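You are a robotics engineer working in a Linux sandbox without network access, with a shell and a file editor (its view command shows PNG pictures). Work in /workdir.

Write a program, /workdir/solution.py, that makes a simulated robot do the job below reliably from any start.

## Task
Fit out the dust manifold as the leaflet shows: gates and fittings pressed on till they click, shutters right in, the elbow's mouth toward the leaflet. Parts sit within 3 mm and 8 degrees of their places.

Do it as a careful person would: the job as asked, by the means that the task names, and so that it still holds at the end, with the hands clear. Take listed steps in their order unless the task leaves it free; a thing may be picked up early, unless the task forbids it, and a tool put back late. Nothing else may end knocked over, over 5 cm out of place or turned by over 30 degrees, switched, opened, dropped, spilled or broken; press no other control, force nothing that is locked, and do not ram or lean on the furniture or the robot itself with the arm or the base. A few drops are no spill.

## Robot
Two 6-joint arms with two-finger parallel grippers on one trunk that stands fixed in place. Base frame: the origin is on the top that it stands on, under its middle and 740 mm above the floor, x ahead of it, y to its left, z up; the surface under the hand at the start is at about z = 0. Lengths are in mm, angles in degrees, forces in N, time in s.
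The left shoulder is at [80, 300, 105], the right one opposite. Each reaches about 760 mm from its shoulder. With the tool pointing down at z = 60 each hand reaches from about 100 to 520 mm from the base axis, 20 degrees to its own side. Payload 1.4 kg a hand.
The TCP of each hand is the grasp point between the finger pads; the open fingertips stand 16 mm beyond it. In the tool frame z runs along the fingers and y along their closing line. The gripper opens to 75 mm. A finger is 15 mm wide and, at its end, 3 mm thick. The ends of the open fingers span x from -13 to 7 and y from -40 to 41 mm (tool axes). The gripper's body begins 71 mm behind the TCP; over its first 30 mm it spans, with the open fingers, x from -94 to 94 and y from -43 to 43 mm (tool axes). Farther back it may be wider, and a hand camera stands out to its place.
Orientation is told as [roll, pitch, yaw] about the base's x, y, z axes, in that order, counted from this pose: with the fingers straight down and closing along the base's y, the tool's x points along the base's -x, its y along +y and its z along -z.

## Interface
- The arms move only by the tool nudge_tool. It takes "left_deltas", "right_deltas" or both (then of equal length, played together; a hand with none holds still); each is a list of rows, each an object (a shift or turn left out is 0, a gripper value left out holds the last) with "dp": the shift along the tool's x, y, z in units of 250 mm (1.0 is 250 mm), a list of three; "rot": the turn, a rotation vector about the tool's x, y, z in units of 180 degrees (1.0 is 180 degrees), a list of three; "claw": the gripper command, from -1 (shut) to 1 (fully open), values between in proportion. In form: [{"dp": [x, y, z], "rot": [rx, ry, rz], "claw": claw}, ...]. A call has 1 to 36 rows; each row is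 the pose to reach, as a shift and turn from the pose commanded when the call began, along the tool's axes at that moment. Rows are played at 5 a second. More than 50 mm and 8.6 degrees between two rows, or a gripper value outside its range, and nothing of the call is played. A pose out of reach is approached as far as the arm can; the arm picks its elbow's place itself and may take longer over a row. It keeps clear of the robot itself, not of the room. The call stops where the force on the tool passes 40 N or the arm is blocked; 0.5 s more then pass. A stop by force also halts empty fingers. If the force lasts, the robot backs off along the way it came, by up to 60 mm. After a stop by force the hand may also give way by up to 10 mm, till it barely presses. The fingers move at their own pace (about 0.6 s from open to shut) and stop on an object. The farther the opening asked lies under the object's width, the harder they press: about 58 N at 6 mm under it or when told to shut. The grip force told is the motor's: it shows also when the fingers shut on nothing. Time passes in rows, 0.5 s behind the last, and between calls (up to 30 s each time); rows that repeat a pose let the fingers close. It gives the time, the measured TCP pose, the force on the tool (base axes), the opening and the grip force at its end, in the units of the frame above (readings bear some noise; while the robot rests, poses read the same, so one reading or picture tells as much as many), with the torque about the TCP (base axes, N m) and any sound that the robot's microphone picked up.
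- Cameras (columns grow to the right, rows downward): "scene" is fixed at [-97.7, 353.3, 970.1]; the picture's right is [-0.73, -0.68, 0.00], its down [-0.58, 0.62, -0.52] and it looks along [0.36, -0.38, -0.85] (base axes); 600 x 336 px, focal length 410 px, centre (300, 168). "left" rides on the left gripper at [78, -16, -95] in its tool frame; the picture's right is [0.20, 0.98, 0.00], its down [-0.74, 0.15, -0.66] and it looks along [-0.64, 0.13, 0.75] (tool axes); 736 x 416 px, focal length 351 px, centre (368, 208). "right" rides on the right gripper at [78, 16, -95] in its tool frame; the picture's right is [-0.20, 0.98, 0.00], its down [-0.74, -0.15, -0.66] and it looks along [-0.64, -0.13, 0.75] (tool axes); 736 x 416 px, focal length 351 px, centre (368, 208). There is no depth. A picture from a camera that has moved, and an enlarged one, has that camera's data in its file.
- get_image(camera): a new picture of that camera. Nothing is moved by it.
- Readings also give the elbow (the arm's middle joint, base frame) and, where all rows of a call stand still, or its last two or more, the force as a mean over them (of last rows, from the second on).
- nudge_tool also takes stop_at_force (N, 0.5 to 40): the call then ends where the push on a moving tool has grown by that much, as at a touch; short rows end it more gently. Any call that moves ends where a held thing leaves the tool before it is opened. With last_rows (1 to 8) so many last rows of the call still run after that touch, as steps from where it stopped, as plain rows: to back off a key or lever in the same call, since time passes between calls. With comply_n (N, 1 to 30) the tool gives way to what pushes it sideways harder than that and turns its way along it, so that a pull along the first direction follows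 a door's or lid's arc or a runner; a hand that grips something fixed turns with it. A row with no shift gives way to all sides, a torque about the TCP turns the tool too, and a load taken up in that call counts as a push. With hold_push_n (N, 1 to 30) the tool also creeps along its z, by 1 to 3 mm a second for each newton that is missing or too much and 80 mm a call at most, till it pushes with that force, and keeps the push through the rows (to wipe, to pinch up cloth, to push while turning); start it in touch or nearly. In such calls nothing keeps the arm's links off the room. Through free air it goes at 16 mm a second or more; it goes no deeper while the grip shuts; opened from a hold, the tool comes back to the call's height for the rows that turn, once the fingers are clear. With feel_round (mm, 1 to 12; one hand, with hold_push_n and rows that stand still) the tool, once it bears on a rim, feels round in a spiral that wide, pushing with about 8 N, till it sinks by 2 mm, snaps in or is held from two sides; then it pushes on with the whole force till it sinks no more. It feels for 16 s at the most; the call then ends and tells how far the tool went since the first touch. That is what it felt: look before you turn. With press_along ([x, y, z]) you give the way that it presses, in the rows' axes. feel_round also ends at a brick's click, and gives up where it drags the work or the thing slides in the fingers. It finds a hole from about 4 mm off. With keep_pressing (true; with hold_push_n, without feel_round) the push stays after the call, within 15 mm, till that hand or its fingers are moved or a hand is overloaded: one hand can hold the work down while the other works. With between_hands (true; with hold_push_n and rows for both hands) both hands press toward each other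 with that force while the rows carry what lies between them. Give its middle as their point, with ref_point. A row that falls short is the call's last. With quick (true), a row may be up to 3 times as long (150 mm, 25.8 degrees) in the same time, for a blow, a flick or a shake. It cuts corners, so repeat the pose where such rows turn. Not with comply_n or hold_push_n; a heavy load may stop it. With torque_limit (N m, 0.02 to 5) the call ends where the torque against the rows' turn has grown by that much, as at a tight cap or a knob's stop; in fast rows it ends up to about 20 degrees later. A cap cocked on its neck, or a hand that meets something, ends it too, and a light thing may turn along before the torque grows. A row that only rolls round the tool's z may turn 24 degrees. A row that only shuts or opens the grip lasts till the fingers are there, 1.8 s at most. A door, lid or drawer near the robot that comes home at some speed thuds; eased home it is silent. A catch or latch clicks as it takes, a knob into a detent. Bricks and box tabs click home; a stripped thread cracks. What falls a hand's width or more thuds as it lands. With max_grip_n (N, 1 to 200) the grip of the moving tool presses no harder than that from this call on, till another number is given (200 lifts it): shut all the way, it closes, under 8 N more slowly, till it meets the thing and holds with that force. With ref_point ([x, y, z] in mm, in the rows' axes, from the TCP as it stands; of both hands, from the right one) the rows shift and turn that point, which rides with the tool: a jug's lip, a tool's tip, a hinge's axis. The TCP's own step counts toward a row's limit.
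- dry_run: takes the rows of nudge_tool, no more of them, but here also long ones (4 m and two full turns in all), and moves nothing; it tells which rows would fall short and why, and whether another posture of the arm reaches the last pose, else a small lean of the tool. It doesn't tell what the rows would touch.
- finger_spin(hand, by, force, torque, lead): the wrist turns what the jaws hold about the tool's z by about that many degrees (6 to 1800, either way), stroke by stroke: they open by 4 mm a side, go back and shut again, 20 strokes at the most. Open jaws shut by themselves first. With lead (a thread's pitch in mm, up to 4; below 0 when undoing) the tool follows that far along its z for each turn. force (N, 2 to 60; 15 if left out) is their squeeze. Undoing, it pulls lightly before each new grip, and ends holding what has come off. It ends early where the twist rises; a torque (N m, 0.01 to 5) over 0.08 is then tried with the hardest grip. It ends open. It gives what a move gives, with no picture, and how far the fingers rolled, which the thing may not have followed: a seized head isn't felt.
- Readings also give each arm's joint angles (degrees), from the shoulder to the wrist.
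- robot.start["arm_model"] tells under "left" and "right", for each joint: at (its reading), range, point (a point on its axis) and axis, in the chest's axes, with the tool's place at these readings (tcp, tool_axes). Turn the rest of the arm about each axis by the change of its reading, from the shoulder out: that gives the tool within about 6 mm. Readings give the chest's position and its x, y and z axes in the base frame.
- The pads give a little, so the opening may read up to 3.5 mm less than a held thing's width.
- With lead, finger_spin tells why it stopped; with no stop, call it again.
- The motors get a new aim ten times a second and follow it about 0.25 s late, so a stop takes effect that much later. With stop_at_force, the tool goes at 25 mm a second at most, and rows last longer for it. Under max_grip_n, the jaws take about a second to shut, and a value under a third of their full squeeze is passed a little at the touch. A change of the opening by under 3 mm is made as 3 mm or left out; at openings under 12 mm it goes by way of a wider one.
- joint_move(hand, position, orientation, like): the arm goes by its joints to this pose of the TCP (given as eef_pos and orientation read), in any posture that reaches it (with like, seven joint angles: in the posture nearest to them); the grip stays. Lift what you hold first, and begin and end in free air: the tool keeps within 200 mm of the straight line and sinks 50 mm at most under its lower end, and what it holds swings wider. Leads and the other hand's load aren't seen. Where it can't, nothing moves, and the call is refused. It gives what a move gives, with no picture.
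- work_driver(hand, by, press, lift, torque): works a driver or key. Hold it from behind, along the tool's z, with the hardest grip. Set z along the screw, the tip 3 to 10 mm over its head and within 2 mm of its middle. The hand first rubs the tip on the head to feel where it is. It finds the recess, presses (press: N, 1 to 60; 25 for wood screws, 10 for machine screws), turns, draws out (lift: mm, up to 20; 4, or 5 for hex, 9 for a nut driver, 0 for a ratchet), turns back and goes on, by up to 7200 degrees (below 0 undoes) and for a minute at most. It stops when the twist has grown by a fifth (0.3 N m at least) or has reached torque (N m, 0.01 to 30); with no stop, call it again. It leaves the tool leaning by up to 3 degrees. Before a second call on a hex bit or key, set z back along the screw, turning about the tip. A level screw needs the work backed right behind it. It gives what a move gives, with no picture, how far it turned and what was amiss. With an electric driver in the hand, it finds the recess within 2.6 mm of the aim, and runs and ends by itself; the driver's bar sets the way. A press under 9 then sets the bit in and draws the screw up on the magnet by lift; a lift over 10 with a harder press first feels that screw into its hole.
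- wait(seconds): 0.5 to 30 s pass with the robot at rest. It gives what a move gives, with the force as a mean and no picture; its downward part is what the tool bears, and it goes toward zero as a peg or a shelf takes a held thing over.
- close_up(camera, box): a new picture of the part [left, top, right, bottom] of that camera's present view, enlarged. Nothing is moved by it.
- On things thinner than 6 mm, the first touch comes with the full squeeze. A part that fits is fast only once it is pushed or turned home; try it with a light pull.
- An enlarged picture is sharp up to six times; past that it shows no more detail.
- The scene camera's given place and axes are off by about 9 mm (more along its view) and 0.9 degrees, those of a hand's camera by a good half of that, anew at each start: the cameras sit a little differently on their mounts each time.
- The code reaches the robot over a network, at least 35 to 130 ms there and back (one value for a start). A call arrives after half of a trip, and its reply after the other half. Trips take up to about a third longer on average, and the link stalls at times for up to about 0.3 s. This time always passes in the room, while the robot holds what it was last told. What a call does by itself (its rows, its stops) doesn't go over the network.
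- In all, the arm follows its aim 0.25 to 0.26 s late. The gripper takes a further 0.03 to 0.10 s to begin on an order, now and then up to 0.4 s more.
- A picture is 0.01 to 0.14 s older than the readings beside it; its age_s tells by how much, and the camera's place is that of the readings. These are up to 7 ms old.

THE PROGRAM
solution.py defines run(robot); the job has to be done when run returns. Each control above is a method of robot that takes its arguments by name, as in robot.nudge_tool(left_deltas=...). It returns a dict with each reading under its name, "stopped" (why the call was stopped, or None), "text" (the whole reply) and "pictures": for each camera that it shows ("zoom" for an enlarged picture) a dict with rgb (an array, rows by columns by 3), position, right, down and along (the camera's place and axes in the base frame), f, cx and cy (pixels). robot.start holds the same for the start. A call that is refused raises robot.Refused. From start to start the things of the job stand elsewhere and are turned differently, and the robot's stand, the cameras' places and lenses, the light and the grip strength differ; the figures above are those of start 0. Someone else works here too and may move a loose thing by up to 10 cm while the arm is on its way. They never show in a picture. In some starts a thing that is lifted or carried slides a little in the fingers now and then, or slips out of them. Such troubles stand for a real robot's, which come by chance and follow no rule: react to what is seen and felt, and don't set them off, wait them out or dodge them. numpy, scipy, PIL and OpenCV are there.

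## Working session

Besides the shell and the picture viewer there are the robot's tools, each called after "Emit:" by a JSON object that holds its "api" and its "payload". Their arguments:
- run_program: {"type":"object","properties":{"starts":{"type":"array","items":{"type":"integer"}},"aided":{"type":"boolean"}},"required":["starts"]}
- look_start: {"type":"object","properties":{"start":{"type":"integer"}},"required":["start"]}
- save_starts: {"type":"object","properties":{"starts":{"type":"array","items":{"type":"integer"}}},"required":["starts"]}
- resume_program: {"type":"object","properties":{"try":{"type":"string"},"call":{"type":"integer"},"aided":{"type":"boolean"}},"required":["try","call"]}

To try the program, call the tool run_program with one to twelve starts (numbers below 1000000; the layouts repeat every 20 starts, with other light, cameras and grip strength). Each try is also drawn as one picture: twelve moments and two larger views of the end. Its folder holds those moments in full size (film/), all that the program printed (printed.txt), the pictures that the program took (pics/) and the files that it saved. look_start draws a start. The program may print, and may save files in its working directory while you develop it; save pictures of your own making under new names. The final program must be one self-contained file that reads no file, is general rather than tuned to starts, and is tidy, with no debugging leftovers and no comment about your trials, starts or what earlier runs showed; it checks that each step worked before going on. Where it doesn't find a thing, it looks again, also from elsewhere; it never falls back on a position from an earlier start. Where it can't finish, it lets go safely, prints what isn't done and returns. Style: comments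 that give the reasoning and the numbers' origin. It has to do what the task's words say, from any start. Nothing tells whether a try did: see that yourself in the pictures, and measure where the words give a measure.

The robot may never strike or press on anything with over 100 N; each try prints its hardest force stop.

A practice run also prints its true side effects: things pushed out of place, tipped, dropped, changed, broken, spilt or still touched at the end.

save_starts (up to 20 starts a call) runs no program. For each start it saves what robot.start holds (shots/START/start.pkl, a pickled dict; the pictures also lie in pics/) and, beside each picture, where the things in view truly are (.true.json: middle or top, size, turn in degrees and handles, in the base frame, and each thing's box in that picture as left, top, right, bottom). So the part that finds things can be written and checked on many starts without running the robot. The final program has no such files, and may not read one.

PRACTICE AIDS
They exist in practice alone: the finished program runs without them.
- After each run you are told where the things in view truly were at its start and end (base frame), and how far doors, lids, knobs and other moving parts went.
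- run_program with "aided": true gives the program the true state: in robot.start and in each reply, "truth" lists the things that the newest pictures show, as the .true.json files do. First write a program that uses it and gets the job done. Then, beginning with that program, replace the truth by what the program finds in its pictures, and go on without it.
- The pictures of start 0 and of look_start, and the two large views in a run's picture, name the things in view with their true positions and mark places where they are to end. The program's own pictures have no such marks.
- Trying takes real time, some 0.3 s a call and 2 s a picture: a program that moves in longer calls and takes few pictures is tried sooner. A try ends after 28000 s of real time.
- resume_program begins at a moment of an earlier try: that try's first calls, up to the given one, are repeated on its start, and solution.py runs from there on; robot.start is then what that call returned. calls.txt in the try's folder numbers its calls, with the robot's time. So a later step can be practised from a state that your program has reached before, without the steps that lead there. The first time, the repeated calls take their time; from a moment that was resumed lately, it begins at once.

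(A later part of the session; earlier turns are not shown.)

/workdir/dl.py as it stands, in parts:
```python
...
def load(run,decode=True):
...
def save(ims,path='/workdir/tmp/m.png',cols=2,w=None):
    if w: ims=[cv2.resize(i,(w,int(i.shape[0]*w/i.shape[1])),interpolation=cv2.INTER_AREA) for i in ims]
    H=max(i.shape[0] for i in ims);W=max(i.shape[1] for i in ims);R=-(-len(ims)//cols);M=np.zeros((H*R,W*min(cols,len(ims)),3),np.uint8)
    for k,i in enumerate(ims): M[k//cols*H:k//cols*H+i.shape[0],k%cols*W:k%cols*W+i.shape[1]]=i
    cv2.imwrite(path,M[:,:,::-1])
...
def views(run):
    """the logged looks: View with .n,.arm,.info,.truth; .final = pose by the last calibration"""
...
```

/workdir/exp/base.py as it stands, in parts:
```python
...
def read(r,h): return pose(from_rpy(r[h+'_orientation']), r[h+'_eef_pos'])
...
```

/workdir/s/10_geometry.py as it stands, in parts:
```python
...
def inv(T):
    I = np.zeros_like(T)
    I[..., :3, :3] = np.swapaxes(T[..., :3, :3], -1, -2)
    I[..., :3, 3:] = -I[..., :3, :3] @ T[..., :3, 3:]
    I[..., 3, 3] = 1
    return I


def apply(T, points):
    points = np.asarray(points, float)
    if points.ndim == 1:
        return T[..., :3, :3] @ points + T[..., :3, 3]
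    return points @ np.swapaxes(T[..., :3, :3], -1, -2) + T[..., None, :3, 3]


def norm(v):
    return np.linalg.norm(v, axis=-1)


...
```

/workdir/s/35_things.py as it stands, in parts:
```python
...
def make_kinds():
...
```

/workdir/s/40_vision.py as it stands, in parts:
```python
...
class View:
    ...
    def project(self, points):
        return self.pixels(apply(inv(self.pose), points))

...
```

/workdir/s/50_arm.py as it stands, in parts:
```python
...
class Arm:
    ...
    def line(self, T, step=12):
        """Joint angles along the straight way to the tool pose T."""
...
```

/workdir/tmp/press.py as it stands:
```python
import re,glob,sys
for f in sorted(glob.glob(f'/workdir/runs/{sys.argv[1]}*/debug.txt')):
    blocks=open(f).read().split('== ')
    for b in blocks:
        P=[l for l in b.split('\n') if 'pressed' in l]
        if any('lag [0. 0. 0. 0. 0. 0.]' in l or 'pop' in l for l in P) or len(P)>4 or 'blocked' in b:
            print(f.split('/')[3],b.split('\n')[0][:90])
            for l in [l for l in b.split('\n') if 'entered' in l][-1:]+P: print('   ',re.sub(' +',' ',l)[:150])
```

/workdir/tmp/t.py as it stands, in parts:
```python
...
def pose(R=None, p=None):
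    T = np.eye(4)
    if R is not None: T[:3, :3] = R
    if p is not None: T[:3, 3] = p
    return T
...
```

```bash
cd /workdir; export OMP_NUM_THREADS=1 OPENBLAS_NUM_THREADS=1; python3 tmp/press.py 019; grep -h "^== .* to [rygb]" runs/019_start*/debug.txt | awk '{print $3,$4,$6}' | sort | uniq -c
```

```text
019_start0 orange cuff left lean 45 width 49.0 to green [ 420.17 -150.47   89.1     0.      0.     29
     entered [ 0.06 0.05 4.67 0.12 -0.17 0.1 ] F [ 1.7 -2.3 -0.3] lag [ 0.27 -2.51 1.49 -1.72 -0.66 0.72]
     pressed 12 [-1.02 0.06 2.3 -0.47 -0.2 0.09] F [ 1.3 -3.3 8.4] lag [ 0.34 2.67 3.48 8.39 -1.08 0.61] 
     pressed 19 [-0.98 0.58 -0.11 0.88 0.11 0.24] F [-0.4 -1. -0.4] lag [0. 0. 0. 0. 0. 0.] snap
019_start13 orange cuff left lean 45 width 49.0 to green [ 467.65 -143.64   89.1     0.      0.      0
     entered [ 0.05 -0.14 4.36 -0.23 0.15 0.04] F [ 2.4 -2.5 0. ] lag [-0.36 -2.2 0.64 -1.48 -0.39 0.62]
     pressed 12 [-0.4 -1.12 1.99 -0.23 -0.44 -0.21] F [ 1.8 -3.1 9.3] lag [-0.21 2.86 3.26 8.55 0.76 -0.7 ] 
     pressed 19 [ 0.05 0.84 -1.14 0.21 0.9 0.18] F [ 1.1 -1.6 1. ] lag [0. 0. 0. 0. 0. 0.] snap
019_start14 orange cuff left lean 45 width 49.0 to green [ 472.97 -139.69   89.1     0.      0.    -74
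     entered [ 1.53 -0.58 7.1 1.26 -0.03 -0.63] F [0.3 1.2 1.5] lag [-0.31 1.38 0.82 -1.04 0.35 -0.5 ]
     pressed 12 [ 2.95 2.07 5.3 0.23 -1.59 -0.04] F [ 1.2 -0.1 0.3] lag [0. 0. 0. 0. 0. 0.] 
     pressed 19 [ 3.37 -0.55 3.83 0.51 -0.4 -0.13] F [ 0.5 -0.9 1.9] lag [0. 0. 0. 0. 0. 0.] 
     pressed 25 [-1.53 -1.66 3.91 -0.34 -1.33 -0.45] F [0.3 0.2 0.3] lag [0. 0. 0. 0. 0. 0.] 
     pressed 31 [ 2.85 -0.74 -0.07 1. -0.06 -0.27] F [ 3.2 -3.4 2.3] lag [0. 0. 0. 0. 0. 0.] 
019_start15 orange cuff left lean 30 width 49.0 to green [467.34  12.78  89.1    0.     0.   -73.92]
     entered [ 3.88 3.66 7.01 0.84 -0.87 -1.05] F [-0.7 0.6 4.7] lag [ 0.57 2.03 -0.12 0.49 -0.19 0.2 ]
     pressed 12 [ 6.39 2.13 6.87 0.84 -1.27 -0.3 ] F [-2.8 1.3 15.5] lag [-0.25 5.88 3.42 9.08 0.35 1.66] 
     pressed 19 [ 6.13 2.4 0.25 0.28 -0.92 0.03] F [-3.9 0.7 20.8] lag [ 0.88 7.46 4.99 13.71 0.05 1.41] 
     pressed 25 [ 3.85 5. 4.7 0.94 -1.7 0.57] F [1.5 0.2 1.1] lag [0. 0. 0. 0. 0. 0.] 
     pressed 31 [ 4.92 1.91 2.58 0.24 -0.29 0.1 ] F [-0.1 -1.2 2.3] lag [0. 0. 0. 0. 0. 0.] 
     pressed 36 [ 6.2 4.2 1.93 0.21 -1.65 -0.05] F [-1.7 1.3 7.9] lag [0. 0. 0. 0. 0. 0.] pop
     pressed 41 [ 5.63 2.81 0.95 0.52 -1.18 0.04] F [-1.3 1.2 6.9] lag [0. 0. 0. 0. 0. 0.] pop
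019_start15 orange cuff left lean 30 width 49.0 to green [467.34  12.78  89.1    0.     0.   -88.92]
     entered [ 1.27 2.42 5.33 0.57 -0.5 -0.24] F [ 1.1 -2.5 0. ] lag [ 0.4 -2.04 1.2 -1.05 -0.34 -0.53]
     pressed 12 [ 4.61 1.86 -0.93 0.8 -0.59 0.46] F [-0.7 0.5 14. ] lag [-0.29 5.09 3.68 6.93 0.01 0.63] 
     pressed 19 [ 3.74 1.91 -1.03 0.17 -0.87 -0.38] F [ 3.1 -3.6 7.9] lag [ 0.44 3.69 3.32 11.64 -0.64 -0.7 ] 
     pressed 25 [ 5.37 0.62 -1.67 0.5 -0.32 -0.52] F [ 4. -2.4 15.7] lag [-0.27 5.54 4.75 14.93 -0.03 -0.64] 
     pressed 31 [ 2.39 1.91 -4.37 -0.46 -0.55 -0.24] F [0.9 0.6 4.2] lag [0. 0. 0. 0. 0. 0.] snap
019_start9 orange cuff left lean 45 width 49.0 to green [ 467.   -142.9    89.1     0.      0.    -74
     entered [-0.42 0.2 2.56 0.42 0.68 -0.78] F [ 3.4 -4. 1. ] lag [ 0.37 -2.51 1.19 -1.58 0.73 -0.77]
     pressed 12 [ 1.1 -1.26 1.63 -0.08 -0.77 -0.07] F [ 2.1 -2.5 10.4] lag [0.36 3.21 2.66 9.6 0.73 0.58] 
     pressed 19 [-0.22 -0.63 -0.09 -0.42 0.57 -0.2 ] F [-0.7 0.2 3.5] lag [0. 0. 0. 0. 0. 0.] 
     pressed 25 [ 0.53 -2.79 -1.6 0.08 -0.36 -0.36] F [ 2.2 -1.8 0.1] lag [0. 0. 0. 0. 0. 0.] snap
      6 cap right 22
      5 cap right 30
      3 cuff left 30
      1 cuff left 37
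      4 cuff left 45
      4 cuff right 22
      1 cuff right 30
      1 cuff right 37
      1 cuff right 45
      3 elbow left 22
      5 elbow left 30
      1 elbow left 37
      2 elbow right 30
      1 elbow right 37
      7 gate left 22
      8 gate left 30
      1 gate left 37
      1 gate left 45
     23 gate right 22
     10 gate right 30
      1 gate right 37
      2 reducer left 22
      3 reducer right 22
      5 reducer right 30
     10 shutter left 22
      4 shutter left 30
      3 shutter right 12
     26 shutter right 22
      9 shutter right 30
      2 shutter right 37
```

```bash
cd /workdir; grep -n -A32 "^== orange cuff left lean 30 width 49.0 to green" runs/019_start15/debug.txt | cut -c1-190 | head -75; grep -h entered runs/019_start*/debug.txt | sed 's/\[ */[/' | awk -F'[][]' '{split($2,a," "); print a[1],a[2],a[3]}' | awk '{ if ($1>-30) print sqrt($1*$1+$2*$2), $3}' | sort -n | tail -22 | tr '\n' ';'
```

```text
419:== orange cuff left lean 30 width 49.0 to green [467.34  12.78  89.1    0.     0.   -73.92]
420-[707] refind orange cuff [-0.97  0.51 -1.17  0.24  0.46 -0.37] 0.71 0.62 308 [124, 124, 125]
421-[709] refind orange cuff [-0.19 -0.08  0.15  0.67 -0.1   0.03] 0.69 0.64 284 [117, 117]
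422-   run [-4.64 -0.81 -2.19 -0.28  0.74  0.41] lag [-0.09  0.54  0.15  0.61 -1.11  0.76]
423-   run [-0.52 -1.43 -0.09 -0.22  0.57 -0.03] lag [-0.01  0.95 -0.3   0.76 -1.45  0.52]
424-  width 46.5 49.0 grip off [-1.16  0.67  0.55  0.21 -0.55 -0.16]
425-[716] in hand [-0.69  0.13 -0.96  0.14 -1.28 -0.12] 0.74 0.70 205 93 46.5
426-[720] in hand [ 0.24 -0.01 -0.26  0.01  0.56 -0.02] 0.78 0.71 100 49 46.5
427-[720] host [ 1.35  0.7  -0.19 -0.09 -0.03 -0.25] 0.63 0.54 227
428-   part from seat [ 0.64 -5.79 31.57 -0.96  0.86  0.33]
429-   run [ 6.57  4.01  2.45  0.22 -1.    0.23] lag [ 0.78 -1.51 -0.37 -0.37 -0.89 -0.09]
430-   run [ 1.23  2.21  0.95  0.21 -0.25 -0.56] lag [ 0.9  -1.69 -0.18 -0.34 -1.12  1.25]
431-   run [ 0.29 -0.28 -0.22 -0.01 -0.13  0.23] lag [ 0.79 -1.69 -0.07 -0.52 -0.91  1.41]
432-[728] in hand [-1.7   0.44  4.41 -0.05  4.76  0.03] 0.65 0.59 197 78 46.5
433-[728] host [-0.44 -0.88  0.39 -0.04 -0.02 -0.01] 0.58 0.51 162
434-   part from seat [-0.34  1.8  18.79 -3.46  3.49 -0.32]
435-   run [ 0.47 -2.18  0.74 -0.53  0.25  0.78] lag [ 0.74 -1.24 -0.75 -0.21 -0.95  0.04]
436-   run [-0.61  1.34 -2.62  0.27  0.49  0.23] lag [ 0.84 -1.33 -0.63  0.04 -0.93  1.5 ]
437-   run [-0.88 -0.09 -0.42 -0.62 -0.03  0.76] lag [ 0.83 -1.93  0.4  -0.82 -0.91 -0.03]
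438-   run [ 0.58 -0.28 -0.18  0.78 -0.13 -0.81] lag [ 0.67 -1.33 -0.68 -0.06 -0.72  0.63]
439-[737] in hand [-3.46  0.77  8.05  0.44  2.27 -0.36] 0.54 0.46 242 70 46.5
440-[737] host [ 0.5  -0.07  0.25 -0.09  0.02  0.1 ] 0.64 0.47 171
441-   part from seat [ 3.58  3.88 17.16 -2.3   0.57  0.73]
442-   run [-1.54 -1.4  -1.28 -0.7   0.38  0.76] lag [ 0.63 -1.53  0.   -0.55 -0.89  0.2 ]
443-   run [ 0.61  1.23  1.19 -0.05 -0.17 -0.01] lag [ 0.81 -1.58  0.01 -0.55 -0.91  1.31]
444-   run [ 0.93 -0.41 -0.63  0.05  0.01  0.07] lag [ 0.77 -1.26 -0.28 -0.49 -0.83  1.38]
445-   run [ 0.39 -0.32  0.58 -0.21 -0.03  0.3 ] lag [ 0.78 -1.34 -0.26 -0.56 -0.8   1.68]
446-[746] in hand [-0.16  0.15  0.46  0.44  1.1  -0.38] 0.56 0.49 168 49 46.5
447-[746] host [ 0.36  0.14 -0.05 -0.07 -0.01  0.03] 0.60 0.42 191
448-   part from seat [-0.3  -0.85 21.06 -1.14  0.65 -0.29]
449-  entered [ 3.88  3.66  7.01  0.84 -0.87 -1.05] F [-0.7  0.6  4.7] lag [ 0.57  2.03 -0.12  0.49 -0.19  0.2 ]
450-  pressed 12 [ 6.39  2.13  6.87  0.84 -1.27 -0.3 ] F [-2.8  1.3 15.5] lag [-0.25  5.88  3.42  9.08  0.35  1.66] 
451-  pressed 19 [ 6.13  2.4   0.25  0.28 -0.92  0.03] F [-3.9  0.7 20.8] lag [ 0.88  7.46  4.99 13.71  0.05  1.41] 
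--
482:== orange cuff left lean 30 width 49.0 to green [467.34  12.78  89.1    0.     0.   -88.92]
483-[802] refind orange cuff [-0.14  0.63 -0.57  0.47 -0.66  1.86] 0.70 0.60 307 [121, 121, 121]
484-[804] refind orange cuff [-1.33 -0.32  0.09 -0.24  0.45 -0.03] 0.67 0.62 284 [111, 111]
485-   run [-1.89  0.47 -1.7   0.34  0.03 -0.2 ] lag [ 0.38  1.01  0.85 -0.92 -0.52 -0.77]
486-   run [ 0.23  0.76 -0.27  0.09  0.09  0.26] lag [ 0.5   1.08  0.69 -0.72 -0.54 -0.62]
487-  width 47.9 49.0 grip off [ 0.23 -0.67 -0.44  0.22 -0.07  0.17]
488-[811] in hand [-0.25  0.02 -0.27  0.07 -0.04 -0.06] 0.70 0.68 213 92 47.9
489-[815] in hand [ 0.03  0.   -0.03 -0.02 -0.27 -0.01] 0.76 0.68 104 47 47.9
490-[815] host [ 0.65 -0.56 -0.42 -0.16  0.08  0.41] 0.70 0.61 226
491-   part from seat [ 1.21 -1.01 38.07  0.27 -0.01 -0.42]
492-   run [ 0.    0.94 -3.1   0.39  0.22 -0.24] lag [ 0.51 -1.94  0.79 -1.26 -0.52 -0.96]
493-   run [-1.02  0.89 -0.72  0.01  0.14  0.08] lag [ 0.54 -2.23  1.24 -1.39 -0.57 -0.82]
494-   run [-0.33 -0.57  1.18  0.08 -0.1   0.04] lag [ 0.43 -2.16  0.85 -1.13 -0.38 -0.76]
495-[823] in hand [-1.17  0.26  3.43  0.56  6.55 -0.4 ] 0.63 0.56 218 81 47.9
496-[823] host [ 0.5   0.52  0.63 -0.06 -0.04  0.12] 0.59 0.48 152
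497-   part from seat [-0.12 -0.48 17.82 -6.14  2.7  -0.24]
498-   run [ 0.71  0.47  0.05 -0.17 -0.08 -0.19] lag [ 0.58 -2.16  1.14 -1.47 -0.68 -0.99]
499-[826] in hand [-1.9   0.4   4.14  0.08 -0.79 -0.12] 0.60 0.53 219 70 47.9
500-[826] host [ 0.05 -0.32  0.12 -0.04 -0.    0.1 ] 0.61 0.45 194
501-   part from seat [ 2.04  3.18 19.46  0.54 -0.31  0.12]
502-   run [ 0.52 -0.48  1.82 -0.43 -0.08  0.19] lag [ 0.62 -2.17  1.01 -1.48 -0.79 -0.71]
503-   run [-0.58 -0.92 -0.6   0.01 -0.12 -0.05] lag [ 0.47 -2.23  1.33 -1.75 -0.63 -0.72]
504-   run [ 0.26  0.29 -0.82  0.16 -0.04  0.02] lag [ 0.49 -2.14  1.32 -1.76 -0.52 -0.78]
505-[833] in hand [ 0.58 -0.01 -1.58 -0.14 -1.6   0.11] 0.69 0.61 157 60 47.9
506-[833] host [ 0.53  0.41 -0.35 -0.03 -0.03  0.04] 0.64 0.46 194
507-   part from seat [ 0.34 -1.3  23.98  1.4  -0.78 -0.09]
508-  entered [ 1.27  2.42  5.33  0.57 -0.5  -0.24] F [ 1.1 -2.5  0. ] lag [ 0.4  -2.04  1.2  -1.05 -0.34 -0.53]
509-  pressed 12 [ 4.61  1.86 -0.93  0.8  -0.59  0.46] F [-0.7  0.5 14. ] lag [-0.29  5.09  3.68  6.93  0.01  0.63] 
510-  pressed 19 [ 3.74  1.91 -1.03  0.17 -0.87 -0.38] F [ 3.1 -3.6  7.9] lag [ 0.44  3.69  3.32 11.64 -0.64 -0.7 ] 
511-  pressed 25 [ 5.37  0.62 -1.67  0.5  -0.32 -0.52] F [ 4.  -2.4 15.7] lag [-0.27  5.54  4.75 14.93 -0.03 -0.64] 
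512-  pressed 31 [ 2.39  1.91 -4.37 -0.46 -0.55 -0.24] F [0.9 0.6 4.2] lag [0. 0. 0. 0. 0. 0.] snap
513-[843] checkpoint step
514-== grey reducer right lean -56 width 49 to None [286.88 -78.11   0.     0.     0.    -7.22]
1.364 2.51;1.38741 1.82;1.44586 15.93;1.46014 1.14;1.48946 2.68;1.52594 3.45;1.54738 5.23;1.56707 1.73;1.6122 0.3;1.63625 7.1;1.64584 2.33;1.73925 2.52;1.81177 2.34;1.82395 1.86;1.82833 1.72;1.83984 6.78;1.86035 3.67;1.8851 9.79;2.63623 11.93;2.69208 1.5;2.733 5.33;5.33385 7.01;
```

```bash
cd /workdir; export OMP_NUM_THREADS=1 OPENBLAS_NUM_THREADS=1; cat sh.py; python3 sh.py 019_start15 720,728,737,815,823,826 joint 3
```

```text
# usage: sh.py RUN views(a-b or a,b,c) [labels|all] [cols] : montage of the fits shown
import sys;exec(open('/workdir/dl.py').read())
K=make_kinds();M={k:v.mesh for k,v in K.items()};M['collar']=Mesh(collar_skin());M['manifold']=manifold_mesh()
want=set(n for w in sys.argv[2].split(',') for n in range(int(w.split('-')[0]),int(w.split('-')[-1])+1));L=load(sys.argv[1],False);labels=sys.argv[3].split(',') if len(sys.argv)>3 and sys.argv[3]!='all' else None
S={e[2]['view']:e[2] for e in L if e[1]=='note:show'};ims=[]
for v in views(sys.argv[1]):
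    s=S.get(v.n,dict(label='look',poses=[]))
    if v.n in want and (labels is None or s['label'] in labels):
        ims.append(label(cv2.resize(draw(v,[(M[n],P,c) for (n,P),c in zip(s['poses'],[(255,0,255),(0,255,255),(0,255,0)])]),(736,416)),f"{v.n} {s['label']}"))
cols=int(sys.argv[4]) if len(sys.argv)>4 else 3
print(len(ims));save(ims[:cols*cols+cols],cols=cols,w=min(736,1600//cols))
6
```

View /workdir/tmp/m.png

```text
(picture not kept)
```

```bash
cd /workdir; sed -n 1,193p s/40_vision.py
```

```text
# ---------------------------------------------------------------------------------------------
# Fitting a mesh to the edges in a picture.

class View:
    """A picture, with the pose of its camera. Blind are the pixels that the gripper covers."""

    def __init__(self, picture, pose):
        self.f, self.centre = picture['f'], np.array([picture['cx'], picture['cy']]) - 0.5
        self.pose = pose
        self.image = cv2.GaussianBlur(picture['rgb'].astype(np.float32), (0, 0), 0.8)
        self.size = np.array(self.image.shape[1::-1])
        self.blind = np.zeros(self.image.shape[:2], np.uint8)

    def pixels(self, c):
        return c[..., :2] / np.maximum(c[..., 2:], 1e-3) * self.f + self.centre

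    def project(self, points):
        return self.pixels(apply(inv(self.pose), points))

    def lookup(self, layer, uv):
        i = np.clip(uv + 0.5, 0, self.size - 1).astype(int)
        return layer[i[..., 1], i[..., 0]]

    def shows(self, uv):
        return np.all((uv > 3) & (uv < self.size - 4), axis=-1) & (self.lookup(self.blind, uv) == 0)

    def on_level(self, uv, z):
        """Where the rays through these pixels meet the level plane at height z."""
        rays = np.c_[(uv - self.centre) / self.f, np.ones(len(uv))] @ self.pose[:3, :3].T
        return self.pose[:3, 3] + rays * ((z - self.pose[2, 3]) / np.minimum(rays[:, 2:], -1e-3))

    def blank(self, skins, pose):
        for corners, faces in skins:
            for triangle in np.round(self.project(apply(pose, corners))).astype(np.int32)[faces]:
                cv2.fillConvexPoly(self.blind, triangle, 1)
        width = 2 * int(round(self.f / 130)) + 1         # about 1 mm at the fingertips
        self.blind = cv2.dilate(self.blind, cv2.getStructuringElement(cv2.MORPH_ELLIPSE, (width, width)))


class Edges:
    """The pieces of a mesh's edges that a view shows; others are (mesh, pose) that may hide them.

    With anywhere, pieces behind the gripper or outside the picture are kept too.
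    """

    def __init__(self, view, mesh, pose, others=(), most=500, anywhere=False):
        self.view = view
        M = inv(view.pose) @ pose
        sight = unit(inv(M)[:3, 3] - mesh.at)
        one, other = dot(sight, mesh.one_side), dot(sight, mesh.other_side)
        c = apply(M, mesh.at)
        wanted = ((one * other < 0) | (mesh.crease & (one > 0))) & (np.abs(dot(sight, mesh.along)) < 0.93)
        i = np.flatnonzero(wanted & (c[:, 2] > 20) & (anywhere | view.shows(view.pixels(c))))
        thinning = max(1.0, len(i) / most)
        i = i[np.linspace(0, len(i) - 1, min(len(i), most)).astype(int)]
        own = mesh.facing(M)
        hiding = np.concatenate([own] + [m.facing(inv(view.pose) @ P) for m, P in others])
        i = i[~covered(c[i, :2] / c[i, 2:], c[i, 2] - 0.7, hiding)]
        self.at, self.along, c = mesh.at[i], mesh.along[i], c[i]
        # On the outline the thing lies on one side of the edge only; there the normal is made to point outward.
        normal = self.place(pose)[1]
        sides = [covered((c[:, :2] + s * normal) / c[:, 2:], np.full(len(i), 1e6), own) for s in (0.8, -0.8)]
        self.outline = sides[0] != sides[1]
        self.along[sides[0] & self.outline] *= -1
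        self.worth = np.where(self.outline, 1, 0.6) * thinning

    def place(self, pose):
        """Each piece's pixel, its normal in the picture, and the pixels per mm there."""
        M = inv(self.view.pose) @ pose
        c = apply(M, self.at)
        uv = self.view.pixels(c)
        t = unit(self.view.pixels(c + 0.1 * self.along @ M[:3, :3].T) - uv)
        return uv, np.c_[t[:, 1], -t[:, 0]], self.view.f / c[:, 2]

    def match(self, pose, spread, darker=False):
        """For each piece the offset (pixels) and the weight (0 to 1) of the best edge within about spread mm."""
        uv, normal, scale = self.place(pose)
        spread = np.maximum(spread * scale, 0.5)
        steps = np.arange(-np.ceil(3 * spread.max()) - 2, np.ceil(3 * spread.max()) + 2.1)
        side = np.c_[-normal[:, 1], normal[:, 0]] * max(1.0, 0.6 * scale.mean())
        profile = 0
        for s in (-1, 0, 1):
            p = ((uv + s * side)[:, None] + steps[:, None] * normal[:, None]).astype(np.float32)
            profile = profile + cv2.remap(self.view.image, p, None, cv2.INTER_LINEAR, borderMode=cv2.BORDER_REPLICATE) / 3
        slope = profile[:, 2:] - profile[:, :-2]
        steep = norm(slope)
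        a, b, c = steep[:, :-2], steep[:, 1:-1], steep[:, 2:]
        peak = (b > a) & (b >= c) & ((slope[:, 1:-1].sum(2) > 0) | (not darker))
        where = steps[2:-2] + np.where(peak, 0.5 * (a - c) / np.minimum(a - 2 * b + c, -1e-6), 0)
        # Contrast is taken against the brightness, so that shade matters little; under 3 % it is grain.
        contrast = b / (profile[:, 2:-2].mean(2) + 40)
        weight = (peak & (contrast > 0.03)) * contrast / (contrast + 0.12) * np.exp(-0.5 * (where / spread[:, None]) ** 2)
        best = np.arange(len(uv)), weight.argmax(1)
        return where[best], weight[best], spread

    def rates(self, pose, pivot):
        """Pixels along each normal per mm of shift and per degree of turn about the pivot."""
        _, normal, scale = self.place(pose)
        points = apply(pose, self.at)
        c = apply(inv(self.view.pose), points)
        g = (np.c_[normal, -dot(normal, c[:, :2]) / c[:, 2]] * scale[:, None]) @ self.view.pose[:3, :3].T
        return np.c_[g, np.radians(np.cross(points - pivot, g))]


class Fit:
    """A mesh's pose, drawn from a guess onto the picture's edges.

    doubt is how far the guess may be off along and about the base's axes. The edges are sought
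    within each of the spreads in turn, from coarse to fine, at first mainly along the outline.
    """

    def __init__(self, view, mesh, guess, doubt, spreads, others=(), start=None, most=500):
        self.view, self.pose = view, guess if start is None else start
        self.count = self.score = self.outline = self.quality = self.support = 0
        prior = np.diag(np.asarray(doubt, float) ** -2)
        for spread in spreads:
            self.edges = edges = Edges(view, mesh, self.pose, others, most)
            if len(edges.at) < 12:
                return
            for _ in range(3):
                offset, weight, width = edges.match(self.pose, spread)
                if spread > 0.9:
                    weight = weight * np.where(edges.outline, 1, 0.35)
                pivot = apply(self.pose, mesh.middle)
                J = edges.rates(self.pose, pivot)
                # Neighbouring pieces share their errors, so each counts as a third of a measurement.
                weighted = J.T * (weight / width ** 2 / 3)
                self.firmness = weighted @ J
                step = np.linalg.solve(self.firmness + prior, weighted @ offset + prior @ between(self.pose, guess, mesh.middle))
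                self.pose = twist(step, pivot) @ self.pose
        weight = edges.match(self.pose, 0.4)[1]
        self.count, self.score = len(weight), weight.mean()
        self.outline = weight[edges.outline].sum() / (edges.outline.sum() + 3)
        self.quality = (self.score + self.outline) / 2
        # Poses that show unlike numbers of edges are compared by the sum of what they have beyond chance.
        self.support = (weight - 0.15) @ edges.worth


def best_fit(view, mesh, guess, doubt, spreads, others=(), starts=(None,), hops=4):
    """The best of several fits. Rims and chamfers lie side by side, and a single fit may settle on the wrong one."""
    fit = max((Fit(view, mesh, guess, doubt, spreads, others, start) for start in starts), key=lambda f: f.score)
    random = np.random.default_rng(0)
    for _ in range(hops if fit.count else 0):
        # Each hop moves the edges by about 1.5 mm, most of all in ways that the picture leaves loose.
        pivot = apply(fit.pose, mesh.middle)
        J = fit.edges.rates(fit.pose, pivot) / fit.edges.place(fit.pose)[2][:, None]
        looseness = np.linalg.inv(J.T @ J / len(J) * 6 / 1.5 ** 2 + np.diag(np.asarray(doubt, float) ** -2))
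        start = twist(np.linalg.cholesky(looseness) @ random.normal(size=6), pivot) @ fit.pose
        fit = max(fit, Fit(view, mesh, guess, doubt, (1.1, 0.8, 0.55, 0.4), others, start), key=lambda f: f.score)
    return fit


class Strokes:
    """A view's edges, in 16 layers by their direction and thickened by so many pixels, for trying many poses at once."""

    def __init__(self, view, pixels):
        gx, gy = (cv2.Sobel(view.image, -1, *order) / 4 for order in ((1, 0), (0, 1)))
        xx, xy, yy = (cv2.GaussianBlur(dot(a, b), (0, 0), 1.0) for a, b in ((gx, gx), (gx, gy), (gy, gy)))
        angle, steep = np.arctan2(2 * xy, xx - yy) / 2, np.sqrt(dot(gx, gx) + dot(gy, gy))
        u, v = np.meshgrid(*(np.arange(size, dtype=np.float32) for size in view.size))
        beside = [cv2.remap(steep, u + s * np.cos(angle), v + s * np.sin(angle), cv2.INTER_LINEAR) for s in (1, -1)]
        contrast = steep / (view.image.mean(2) + 40)
        weight = ((steep >= np.maximum(*beside)) & (contrast > 0.03)) * contrast / (contrast + 0.08)
        disc = cv2.getStructuringElement(cv2.MORPH_ELLIPSE, (2 * int(round(pixels)) + 1,) * 2)
        self.layers = np.array([cv2.dilate(weight * (np.cos(2 * angle - k * np.pi / 8) > 0.88), disc) for k in range(16)])

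    def best_shift(self, edges, pose, shifts):
        """(votes, pose) for the shift that lays most of these edges on strokes of their direction."""
        view, layer = edges.view, np.round(heading(edges.place(pose)[1]) * 16 / 180).astype(int) % 16
        uv = view.project(apply(pose, edges.at) + shifts[:, None])
        i = np.clip(uv + 0.5, 0, view.size - 1).astype(int)
        votes = ((self.layers[layer, i[..., 1], i[..., 0]] - 0.2) * view.shows(uv)) @ edges.worth
        return votes.max(), shift(*shifts[votes.argmax()]) @ pose


FINE = (2.4, 1.6, 1.1, 0.8, 0.55, 0.4)          # spreads (mm) for a fit whose guess is good
POOR = 0.33                                     # the quality of a fit that has missed its thing stays under 0.3


def lattice(*axes):
    return np.stack(np.meshgrid(*axes), axis=-1).reshape(-1, 3).astype(float)


def close_fit(view, mesh, guess, doubt, others, shifts, turns=(np.eye(4),)):
    """The fit from a good guess, unless a scan of these turns and shifts of the guess finds a clearly better one."""
    fit = best_fit(view, mesh, guess, doubt, FINE, others)
    strokes = Strokes(view, 0.7 * view.f / norm(apply(guess, mesh.middle) - view.pose[:3, 3]))
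    peaks = [strokes.best_shift(Edges(view, mesh, T @ guess, others, 300, anywhere=True), T @ guess, shifts) for T in turns]
    rivals = [Fit(view, mesh, pose, doubt, FINE[2:], others) for _, pose in sorted(peaks, key=lambda peak: -peak[0])[:5]]
    rival = max(rivals, key=lambda f: f.support)
    return rival if rival.support > 1.15 * fit.support + 3 else fit
```

```bash
cd /workdir; export OMP_NUM_THREADS=1 OPENBLAS_NUM_THREADS=1; cat > tmp/hand.py <<'E'
import re,glob,sys,numpy as np,collections
np.set_printoptions(precision=1,suppress=True,linewidth=170)
st=collections.defaultdict(list);big=[]
for f in sorted(glob.glob(f'/workdir/runs/{sys.argv[1]}*/debug.txt')):
    for b in open(f).read().split('== ')[1:]:
        kind=b.split()[1]
        H=re.findall(r'\[(\d+)\] in hand \[([^\]]*)\] (\S+) (\S+)',b)
        for j,(n,v,o,s) in enumerate(H):
            v=np.array(v.split(),float);st[kind,min(j,2)].append(v)
            if np.linalg.norm(v[:3])>(3.5 if j==0 else 1.8) or np.linalg.norm(v[3:])>4: big.append((f.split('/')[3][4:],n,kind,j,v,o,s))
for k in sorted(st): A=np.array(st[k]);print(k,len(A),'median abs',np.median(abs(A),0).round(2),'p90',np.percentile(abs(A),90,axis=0))
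for b in big: print(*b)
E
python3 tmp/hand.py 019
```

```text
('cap', 0) 12 median abs [0.3 0.2 0.6 0.4 0.5 0.2] p90 [0.5 0.4 1.8 0.7 1.7 0.3]
('cap', 1) 12 median abs [0.4 0.1 0.4 0.3 0.6 0.1] p90 [0.9 0.1 1.2 0.8 1.6 0.3]
('cap', 2) 12 median abs [0.1 0.  0.1 0.2 0.1 0.1] p90 [0.4 0.1 0.7 0.3 0.9 0.2]
('cuff', 0) 14 median abs [0.2 0.1 0.4 0.1 0.3 0.1] p90 [0.6 0.3 1.3 0.8 1.2 0.3]
('cuff', 1) 13 median abs [0.1 0.  0.2 0.1 0.2 0.1] p90 [0.6 0.1 1.4 0.3 0.9 0.2]
('cuff', 2) 21 median abs [0.2 0.1 0.7 0.1 0.7 0.1] p90 [2.2 0.4 4.4 0.4 4.8 0.4]
('elbow', 0) 33 median abs [0.3 0.3 0.5 0.3 0.3 0.5] p90 [1.2 0.8 1.3 1.5 1.5 1.9]
('elbow', 1) 31 median abs [0.1 0.  0.2 0.2 0.2 0.1] p90 [0.3 0.2 0.7 0.4 0.7 0.4]
('elbow', 2) 13 median abs [0.1 0.  0.1 0.  0.1 0.1] p90 [0.2 0.1 0.3 0.1 0.3 0.3]
('gate', 0) 70 median abs [0.2 0.2 0.3 0.1 0.1 0.1] p90 [0.6 0.4 0.7 0.3 0.3 0.3]
('gate', 1) 70 median abs [0.1 0.  0.1 0.1 0.1 0.1] p90 [0.2 0.1 0.3 0.2 0.4 0.2]
('gate', 2) 74 median abs [0.  0.  0.1 0.  0.1 0. ] p90 [0.1 0.  0.2 0.1 0.2 0.1]
('reducer', 0) 22 median abs [0.3 0.2 0.5 0.2 0.3 0.2] p90 [1.3 0.5 1.8 0.5 1.4 1.1]
('reducer', 1) 21 median abs [0.1 0.  0.3 0.1 0.1 0.1] p90 [0.2 0.2 0.6 0.2 0.5 0.1]
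('reducer', 2) 15 median abs [0.  0.  0.1 0.  0.1 0. ] p90 [0.1 0.  0.2 0.1 0.2 0.1]
('shutter', 0) 65 median abs [0.7 0.2 0.4 0.1 0.3 0.3] p90 [1.6 0.5 1.1 0.4 0.9 0.9]
('shutter', 1) 62 median abs [0.2 0.1 0.2 0.1 0.2 0.1] p90 [0.6 0.2 0.8 0.3 1.  0.4]
('shutter', 2) 112 median abs [0.1 0.  0.1 0.1 0.1 0.1] p90 [0.3 0.1 0.4 0.2 0.6 0.2]
start0 119 gate 1 [ 2.5  0.   3.4  0.1 -1.6  0.4] 0.75 0.62
start0 241 gate 1 [ 1.2 -0.   2.6 -0.3 -1.8  0.2] 0.77 0.71
start0 522 cuff 3 [ 2.6 -0.   2.2  0.  -1.7 -0.1] 0.71 0.67
start10 292 shutter 1 [-2.5 -0.8 -5.1  1.1 -8.4  0.8] 0.50 0.64
start10 301 shutter 3 [-0.   0.2  2.2 -0.2  1.9 -0.2] 0.51 0.63
start12 394 shutter 0 [ 2.6  0.7 -2.3 -0.3 -0.8 -0.3] 0.51 0.60
start13 275 gate 1 [ 2.7 -0.   3.8 -0.  -2.2 -0.2] 0.75 0.66
start13 512 elbow 0 [ 15.   -0.5  26.   -0.1 -27.8  -0.4] 0.31 0.35
start14 462 cuff 1 [-2.9 -0.2 12.1  0.5 13.7 -0.7] 0.55 0.49
start14 472 cuff 2 [ 0.3  0.   3.5 -0.3  0.9  0.6] 0.61 0.47
start14 511 cuff 1 [-0.7 -0.1  1.7  0.4  1.  -0.2] 0.78 0.69
start14 604 elbow 0 [ 2.3  0.8 -1.7 -2.3 -0.9 -3.3] 0.65 0.58
start15 223 gate 1 [ 2.3  0.1  3.9  0.  -2.3  1. ] 0.77 0.62
start15 728 cuff 2 [-1.7  0.4  4.4 -0.1  4.8  0. ] 0.65 0.59
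start15 737 cuff 3 [-3.5  0.8  8.1  0.4  2.3 -0.4] 0.54 0.46
start15 823 cuff 2 [-1.2  0.3  3.4  0.6  6.5 -0.4] 0.63 0.56
start15 826 cuff 3 [-1.9  0.4  4.1  0.1 -0.8 -0.1] 0.60 0.53
start15 921 elbow 0 [ 1.   0.9  1.2  0.7  5.2 -1.8] 0.54 0.54
start15 926 elbow 1 [-2.5  0.2 -3.5  0.5 -4.6 -3.5] 0.79 0.73
start16 461 shutter 1 [ 3.   0.1 -2.   0.6 -3.2  0.4] 0.66 0.69
start17 322 gate 3 [ 1.7 -0.   3.1 -0.2 -1.7 -0.1] 0.78 0.69
start17 343 shutter 0 [-0.9 -0.7 -2.1  0.4 -4.8  0.6] 0.48 0.59
start17 632 cap 1 [ 2.1  0.1  0.5  0.3  1.4 -0.2] 0.72 0.63
start8 501 cuff 0 [-0.2  0.  -1.7 -0.3 -6.9  0.2] 0.71 0.60
start8 567 cuff 2 [-2.2 -0.7  5.8 -0.4  6.6  0.3] 0.56 0.53
start8 570 cuff 3 [ 1.1  0.2 -3.1  0.2 -4.3 -0.1] 0.69 0.67
start9 334 shutter 1 [-1.7 -0.1  1.1 -0.3 -2.  -0.5] 0.54 0.61
start9 391 shutter 0 [-7.9  0.1 11.5 -0.1  7.6  0.1] 0.70 0.72
start9 539 reducer 0 [ 2.2 -0.9  2.9  2.6 -2.3  2.9] 0.51 0.50
start9 675 elbow 0 [-0.5  0.5  0.5  0.6  2.5 -3.3] 0.73 0.69
```

```bash
cd /workdir; export OMP_NUM_THREADS=1 OPENBLAS_NUM_THREADS=1; cat > tmp/t59.py <<'E'
exec(open('/workdir/dl.py').read())
K=make_kinds();ims=[]
for run,n in (('019_start15',811),('019_start15',802),('019_start0',None),('019_start9',None)):
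    L=load(run,False);S={e[2]['view']:e[2] for e in L if e[1]=='note:show'}
    if n is None: n=[k for k,s in S.items() if s['label']=='hand' and s['poses'][0][0]=='cuff'][0]
    v=[v for v in views(run) if v.n==n][0];P=S[n]['poses'][0][1]
    # unroll the side: rows z, columns radius, in the plane through the axis square to the line of sight
    eye=apply(inv(P),v.pose[:3,3]);a=np.arctan2(eye[1],eye[0]);print(run,n,eye)
    th,z=np.meshgrid(np.radians(np.arange(-75,75,.5))+a,np.arange(62,-4,-.15))
    pts=np.stack([23.3*np.cos(th),23.3*np.sin(th),z],-1)
    uv=v.project(apply(P,pts.reshape(-1,3))).reshape(z.shape+(2,)).astype(np.float32)
    im=cv2.remap(v.rgb,uv,None,cv2.INTER_CUBIC)
    for zz in range(0,61,5): cv2.line(im,(0,int((62-zz)/.15)),(14,int((62-zz)/.15)),(255,255,255));cv2.putText(im,str(zz),(16,int((62-zz)/.15)+4),0,.35,(255,255,255))
    c=v.project(apply(P,(0,0,27)));r=v.f*45/norm(eye)
    M=np.array([[-r/220,0,c[0]+r],[0,-r/220,c[1]+r]]);crop=cv2.warpAffine(v.rgb,M,(440,440),flags=cv2.INTER_CUBIC|cv2.WARP_INVERSE_MAP)
    ims.append(np.hstack([crop,im[:440]]))
save(ims,cols=2)
E
python3 tmp/t59.py
```

```text
019_start15 811 [ -47.03 -108.31   65.48]
019_start15 802 [ -62.12 -130.85  116.5 ]
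019_start0 499 [-50.28 121.69  34.65]
019_start9 493 [-101.39  -84.57   38.79]
```

View /workdir/tmp/m.png

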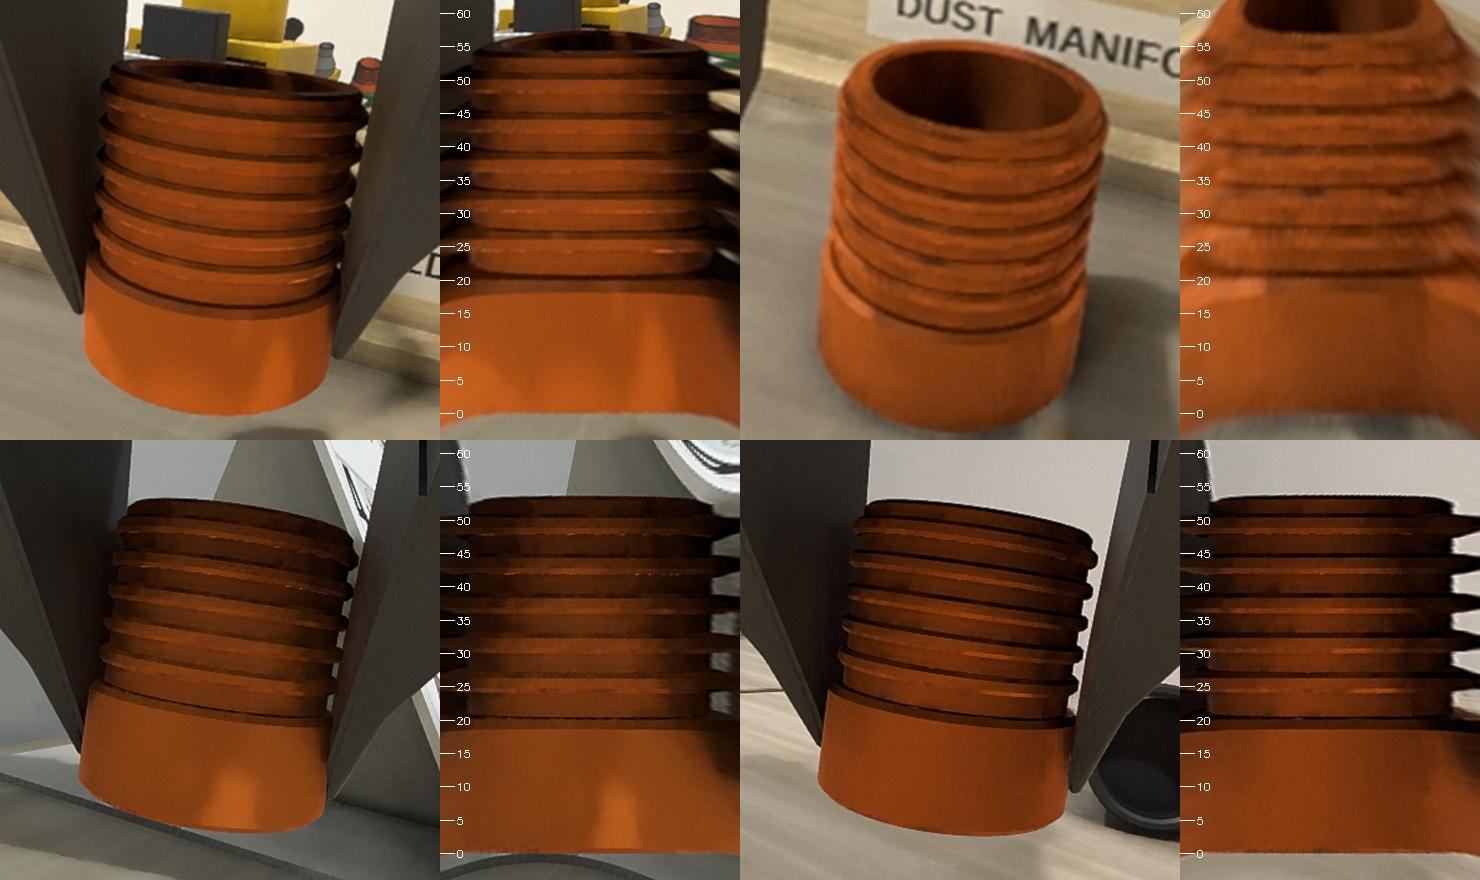

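```bash
cd /workdir; export OMP_NUM_THREADS=1 OPENBLAS_NUM_THREADS=1; cat s/20_mesh.py | sed -n 1,83p; cat > tmp/cuffs.py <<'E'
exec(open('/workdir/dl.py').read())
out=[]
for d in sorted(glob.glob('runs/01[89]_start*')):
    run=os.path.basename(d);L=load(run,False);S={e[2]['view']:e[2] for e in L if e[1]=='note:show'}
    want={k for k,s in S.items() if any(p[0]=='cuff' for p in s['poses'][:2]) and s['label'] in('hand','joint','refind')}
    if not want: continue
    for v in views(run):
        if v.n in want: out.append((run,v.n,S[v.n]['label'],dict(rgb=v.rgb,f=v.f,cx=v.centre[0]+.5,cy=v.centre[1]+.5),v.pose,v.info,S[v.n]['poses']))
pickle.dump(out,open('tmp/cuffs.pkl','wb'));print(len(out))
E
python3 tmp/cuffs.py
```

```text
# ---------------------------------------------------------------------------------------------
# Meshes, for finding things in pictures by their edges. A skin is (corners, triangles).

def loft(rings, caps=False):
    """A skin over closed rings of equally many points; each runs anticlockwise about the way to the next."""
    rings = np.asarray(rings, float)
    count, n = rings.shape[:2]
    faces = []
    for i in range(count - 1):
        for j in range(n):
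            a, b = i * n + j, i * n + (j + 1) % n
            faces += [(a, b, b + n), (a, b + n, a + n)]
    if caps:
        last = (count - 1) * n
        faces += [(0, j + 1, j) for j in range(1, n - 1)] + [(last, last + j, last + j + 1) for j in range(1, n - 1)]
    return rings.reshape(-1, 3), np.array(faces)


def circle(radius, z, n=40):
    a = np.arange(n) * 2 * np.pi / n
    return np.c_[radius * np.cos(a), radius * np.sin(a), np.full(n, z)]


def lathe(profile, n=40):
    return loft([circle(radius, z, n) for radius, z in profile])


def block(x0, x1, y0, y1, z0, z1):
    return loft([[(x0, y0, z), (x1, y0, z), (x1, y1, z), (x0, y1, z)] for z in (z0, z1)], caps=True)


def moved(T, skin):
    return apply(T, skin[0]), skin[1]


class Mesh:
    """Triangles, which hide things, and short pieces of their edges, which show in a picture."""

    def __init__(self, *skins, piece=3.2):
        triangles, pieces = [], []
        for corners, faces in skins:
            tri = corners[faces]
            normals = np.cross(tri[:, 1] - tri[:, 0], tri[:, 2] - tri[:, 0])
            real = norm(normals) > 1e-6
            triangles.append(tri[real])
            edges = {}
            for t, normal in zip(np.round(tri[real], 4), unit(normals[real])):
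                for i in range(3):
                    edges.setdefault(tuple(sorted((tuple(t[i]), tuple(t[i - 1])))), []).append(normal)
            for ends, normals in edges.items():
                flatness = normals[0] @ normals[1] if len(normals) > 1 else -1.0
                if flatness < 0.99999:
                    a, b = np.array(ends)
                    count = int(np.ceil(norm(b - a) / piece))
                    rest = np.r_[unit(b - a), normals[0], normals[-1], flatness]
                    pieces += [np.r_[a + (b - a) * (k + 0.5) / count, rest] for k in range(count)]
        self.triangles = tri = np.concatenate(triangles)
        self.normals = np.cross(tri[:, 1] - tri[:, 0], tri[:, 2] - tri[:, 0])
        e = np.array(pieces)
        self.at, self.along, self.one_side, self.other_side = e[:, 0:3], e[:, 3:6], e[:, 6:9], e[:, 9:12]
        self.crease = e[:, 12] < 0.94           # a bend of over 20 degrees shows as a step in the shading
        self.corners = np.unique(np.round(tri.reshape(-1, 3), 3), axis=0)
        self.skin = tri.reshape(-1, 3), np.arange(3 * len(tri)).reshape(-1, 3)
        self.middle = (self.corners.min(0) + self.corners.max(0)) / 2

    def facing(self, M):
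        """The triangles that face a camera, in its frame; M is the mesh's pose in that frame."""
        tri = apply(M, self.triangles[dot(inv(M)[:3, 3] - self.triangles[:, 0], self.normals) > 0])
        return tri[tri[:, :, 2].min(1) > 5]


def covered(rays, depths, triangles):
    """Which of a camera's rays (x / z, y / z) meet a triangle nearer than the given depths."""
    if not len(triangles) or not len(rays):
        return np.zeros(len(rays), bool)
    flat = triangles[:, :, :2] / triangles[:, :, 2:]
    triangles = triangles[np.all((flat.max(1) > rays.min(0)) & (flat.min(1) < rays.max(0)), axis=1)]
    weights = np.linalg.inv(triangles[np.abs(np.linalg.det(triangles)) > 1e-3]).astype(np.float32)
    rays = np.c_[rays, np.ones(len(rays))].astype(np.float32)
    a, b, c = (rays @ weights[:, :, k].T for k in range(3))
    return np.any((np.minimum(np.minimum(a, b), c) >= 0) & ((a + b + c) * depths[:, None] > 1), axis=1)


97
```

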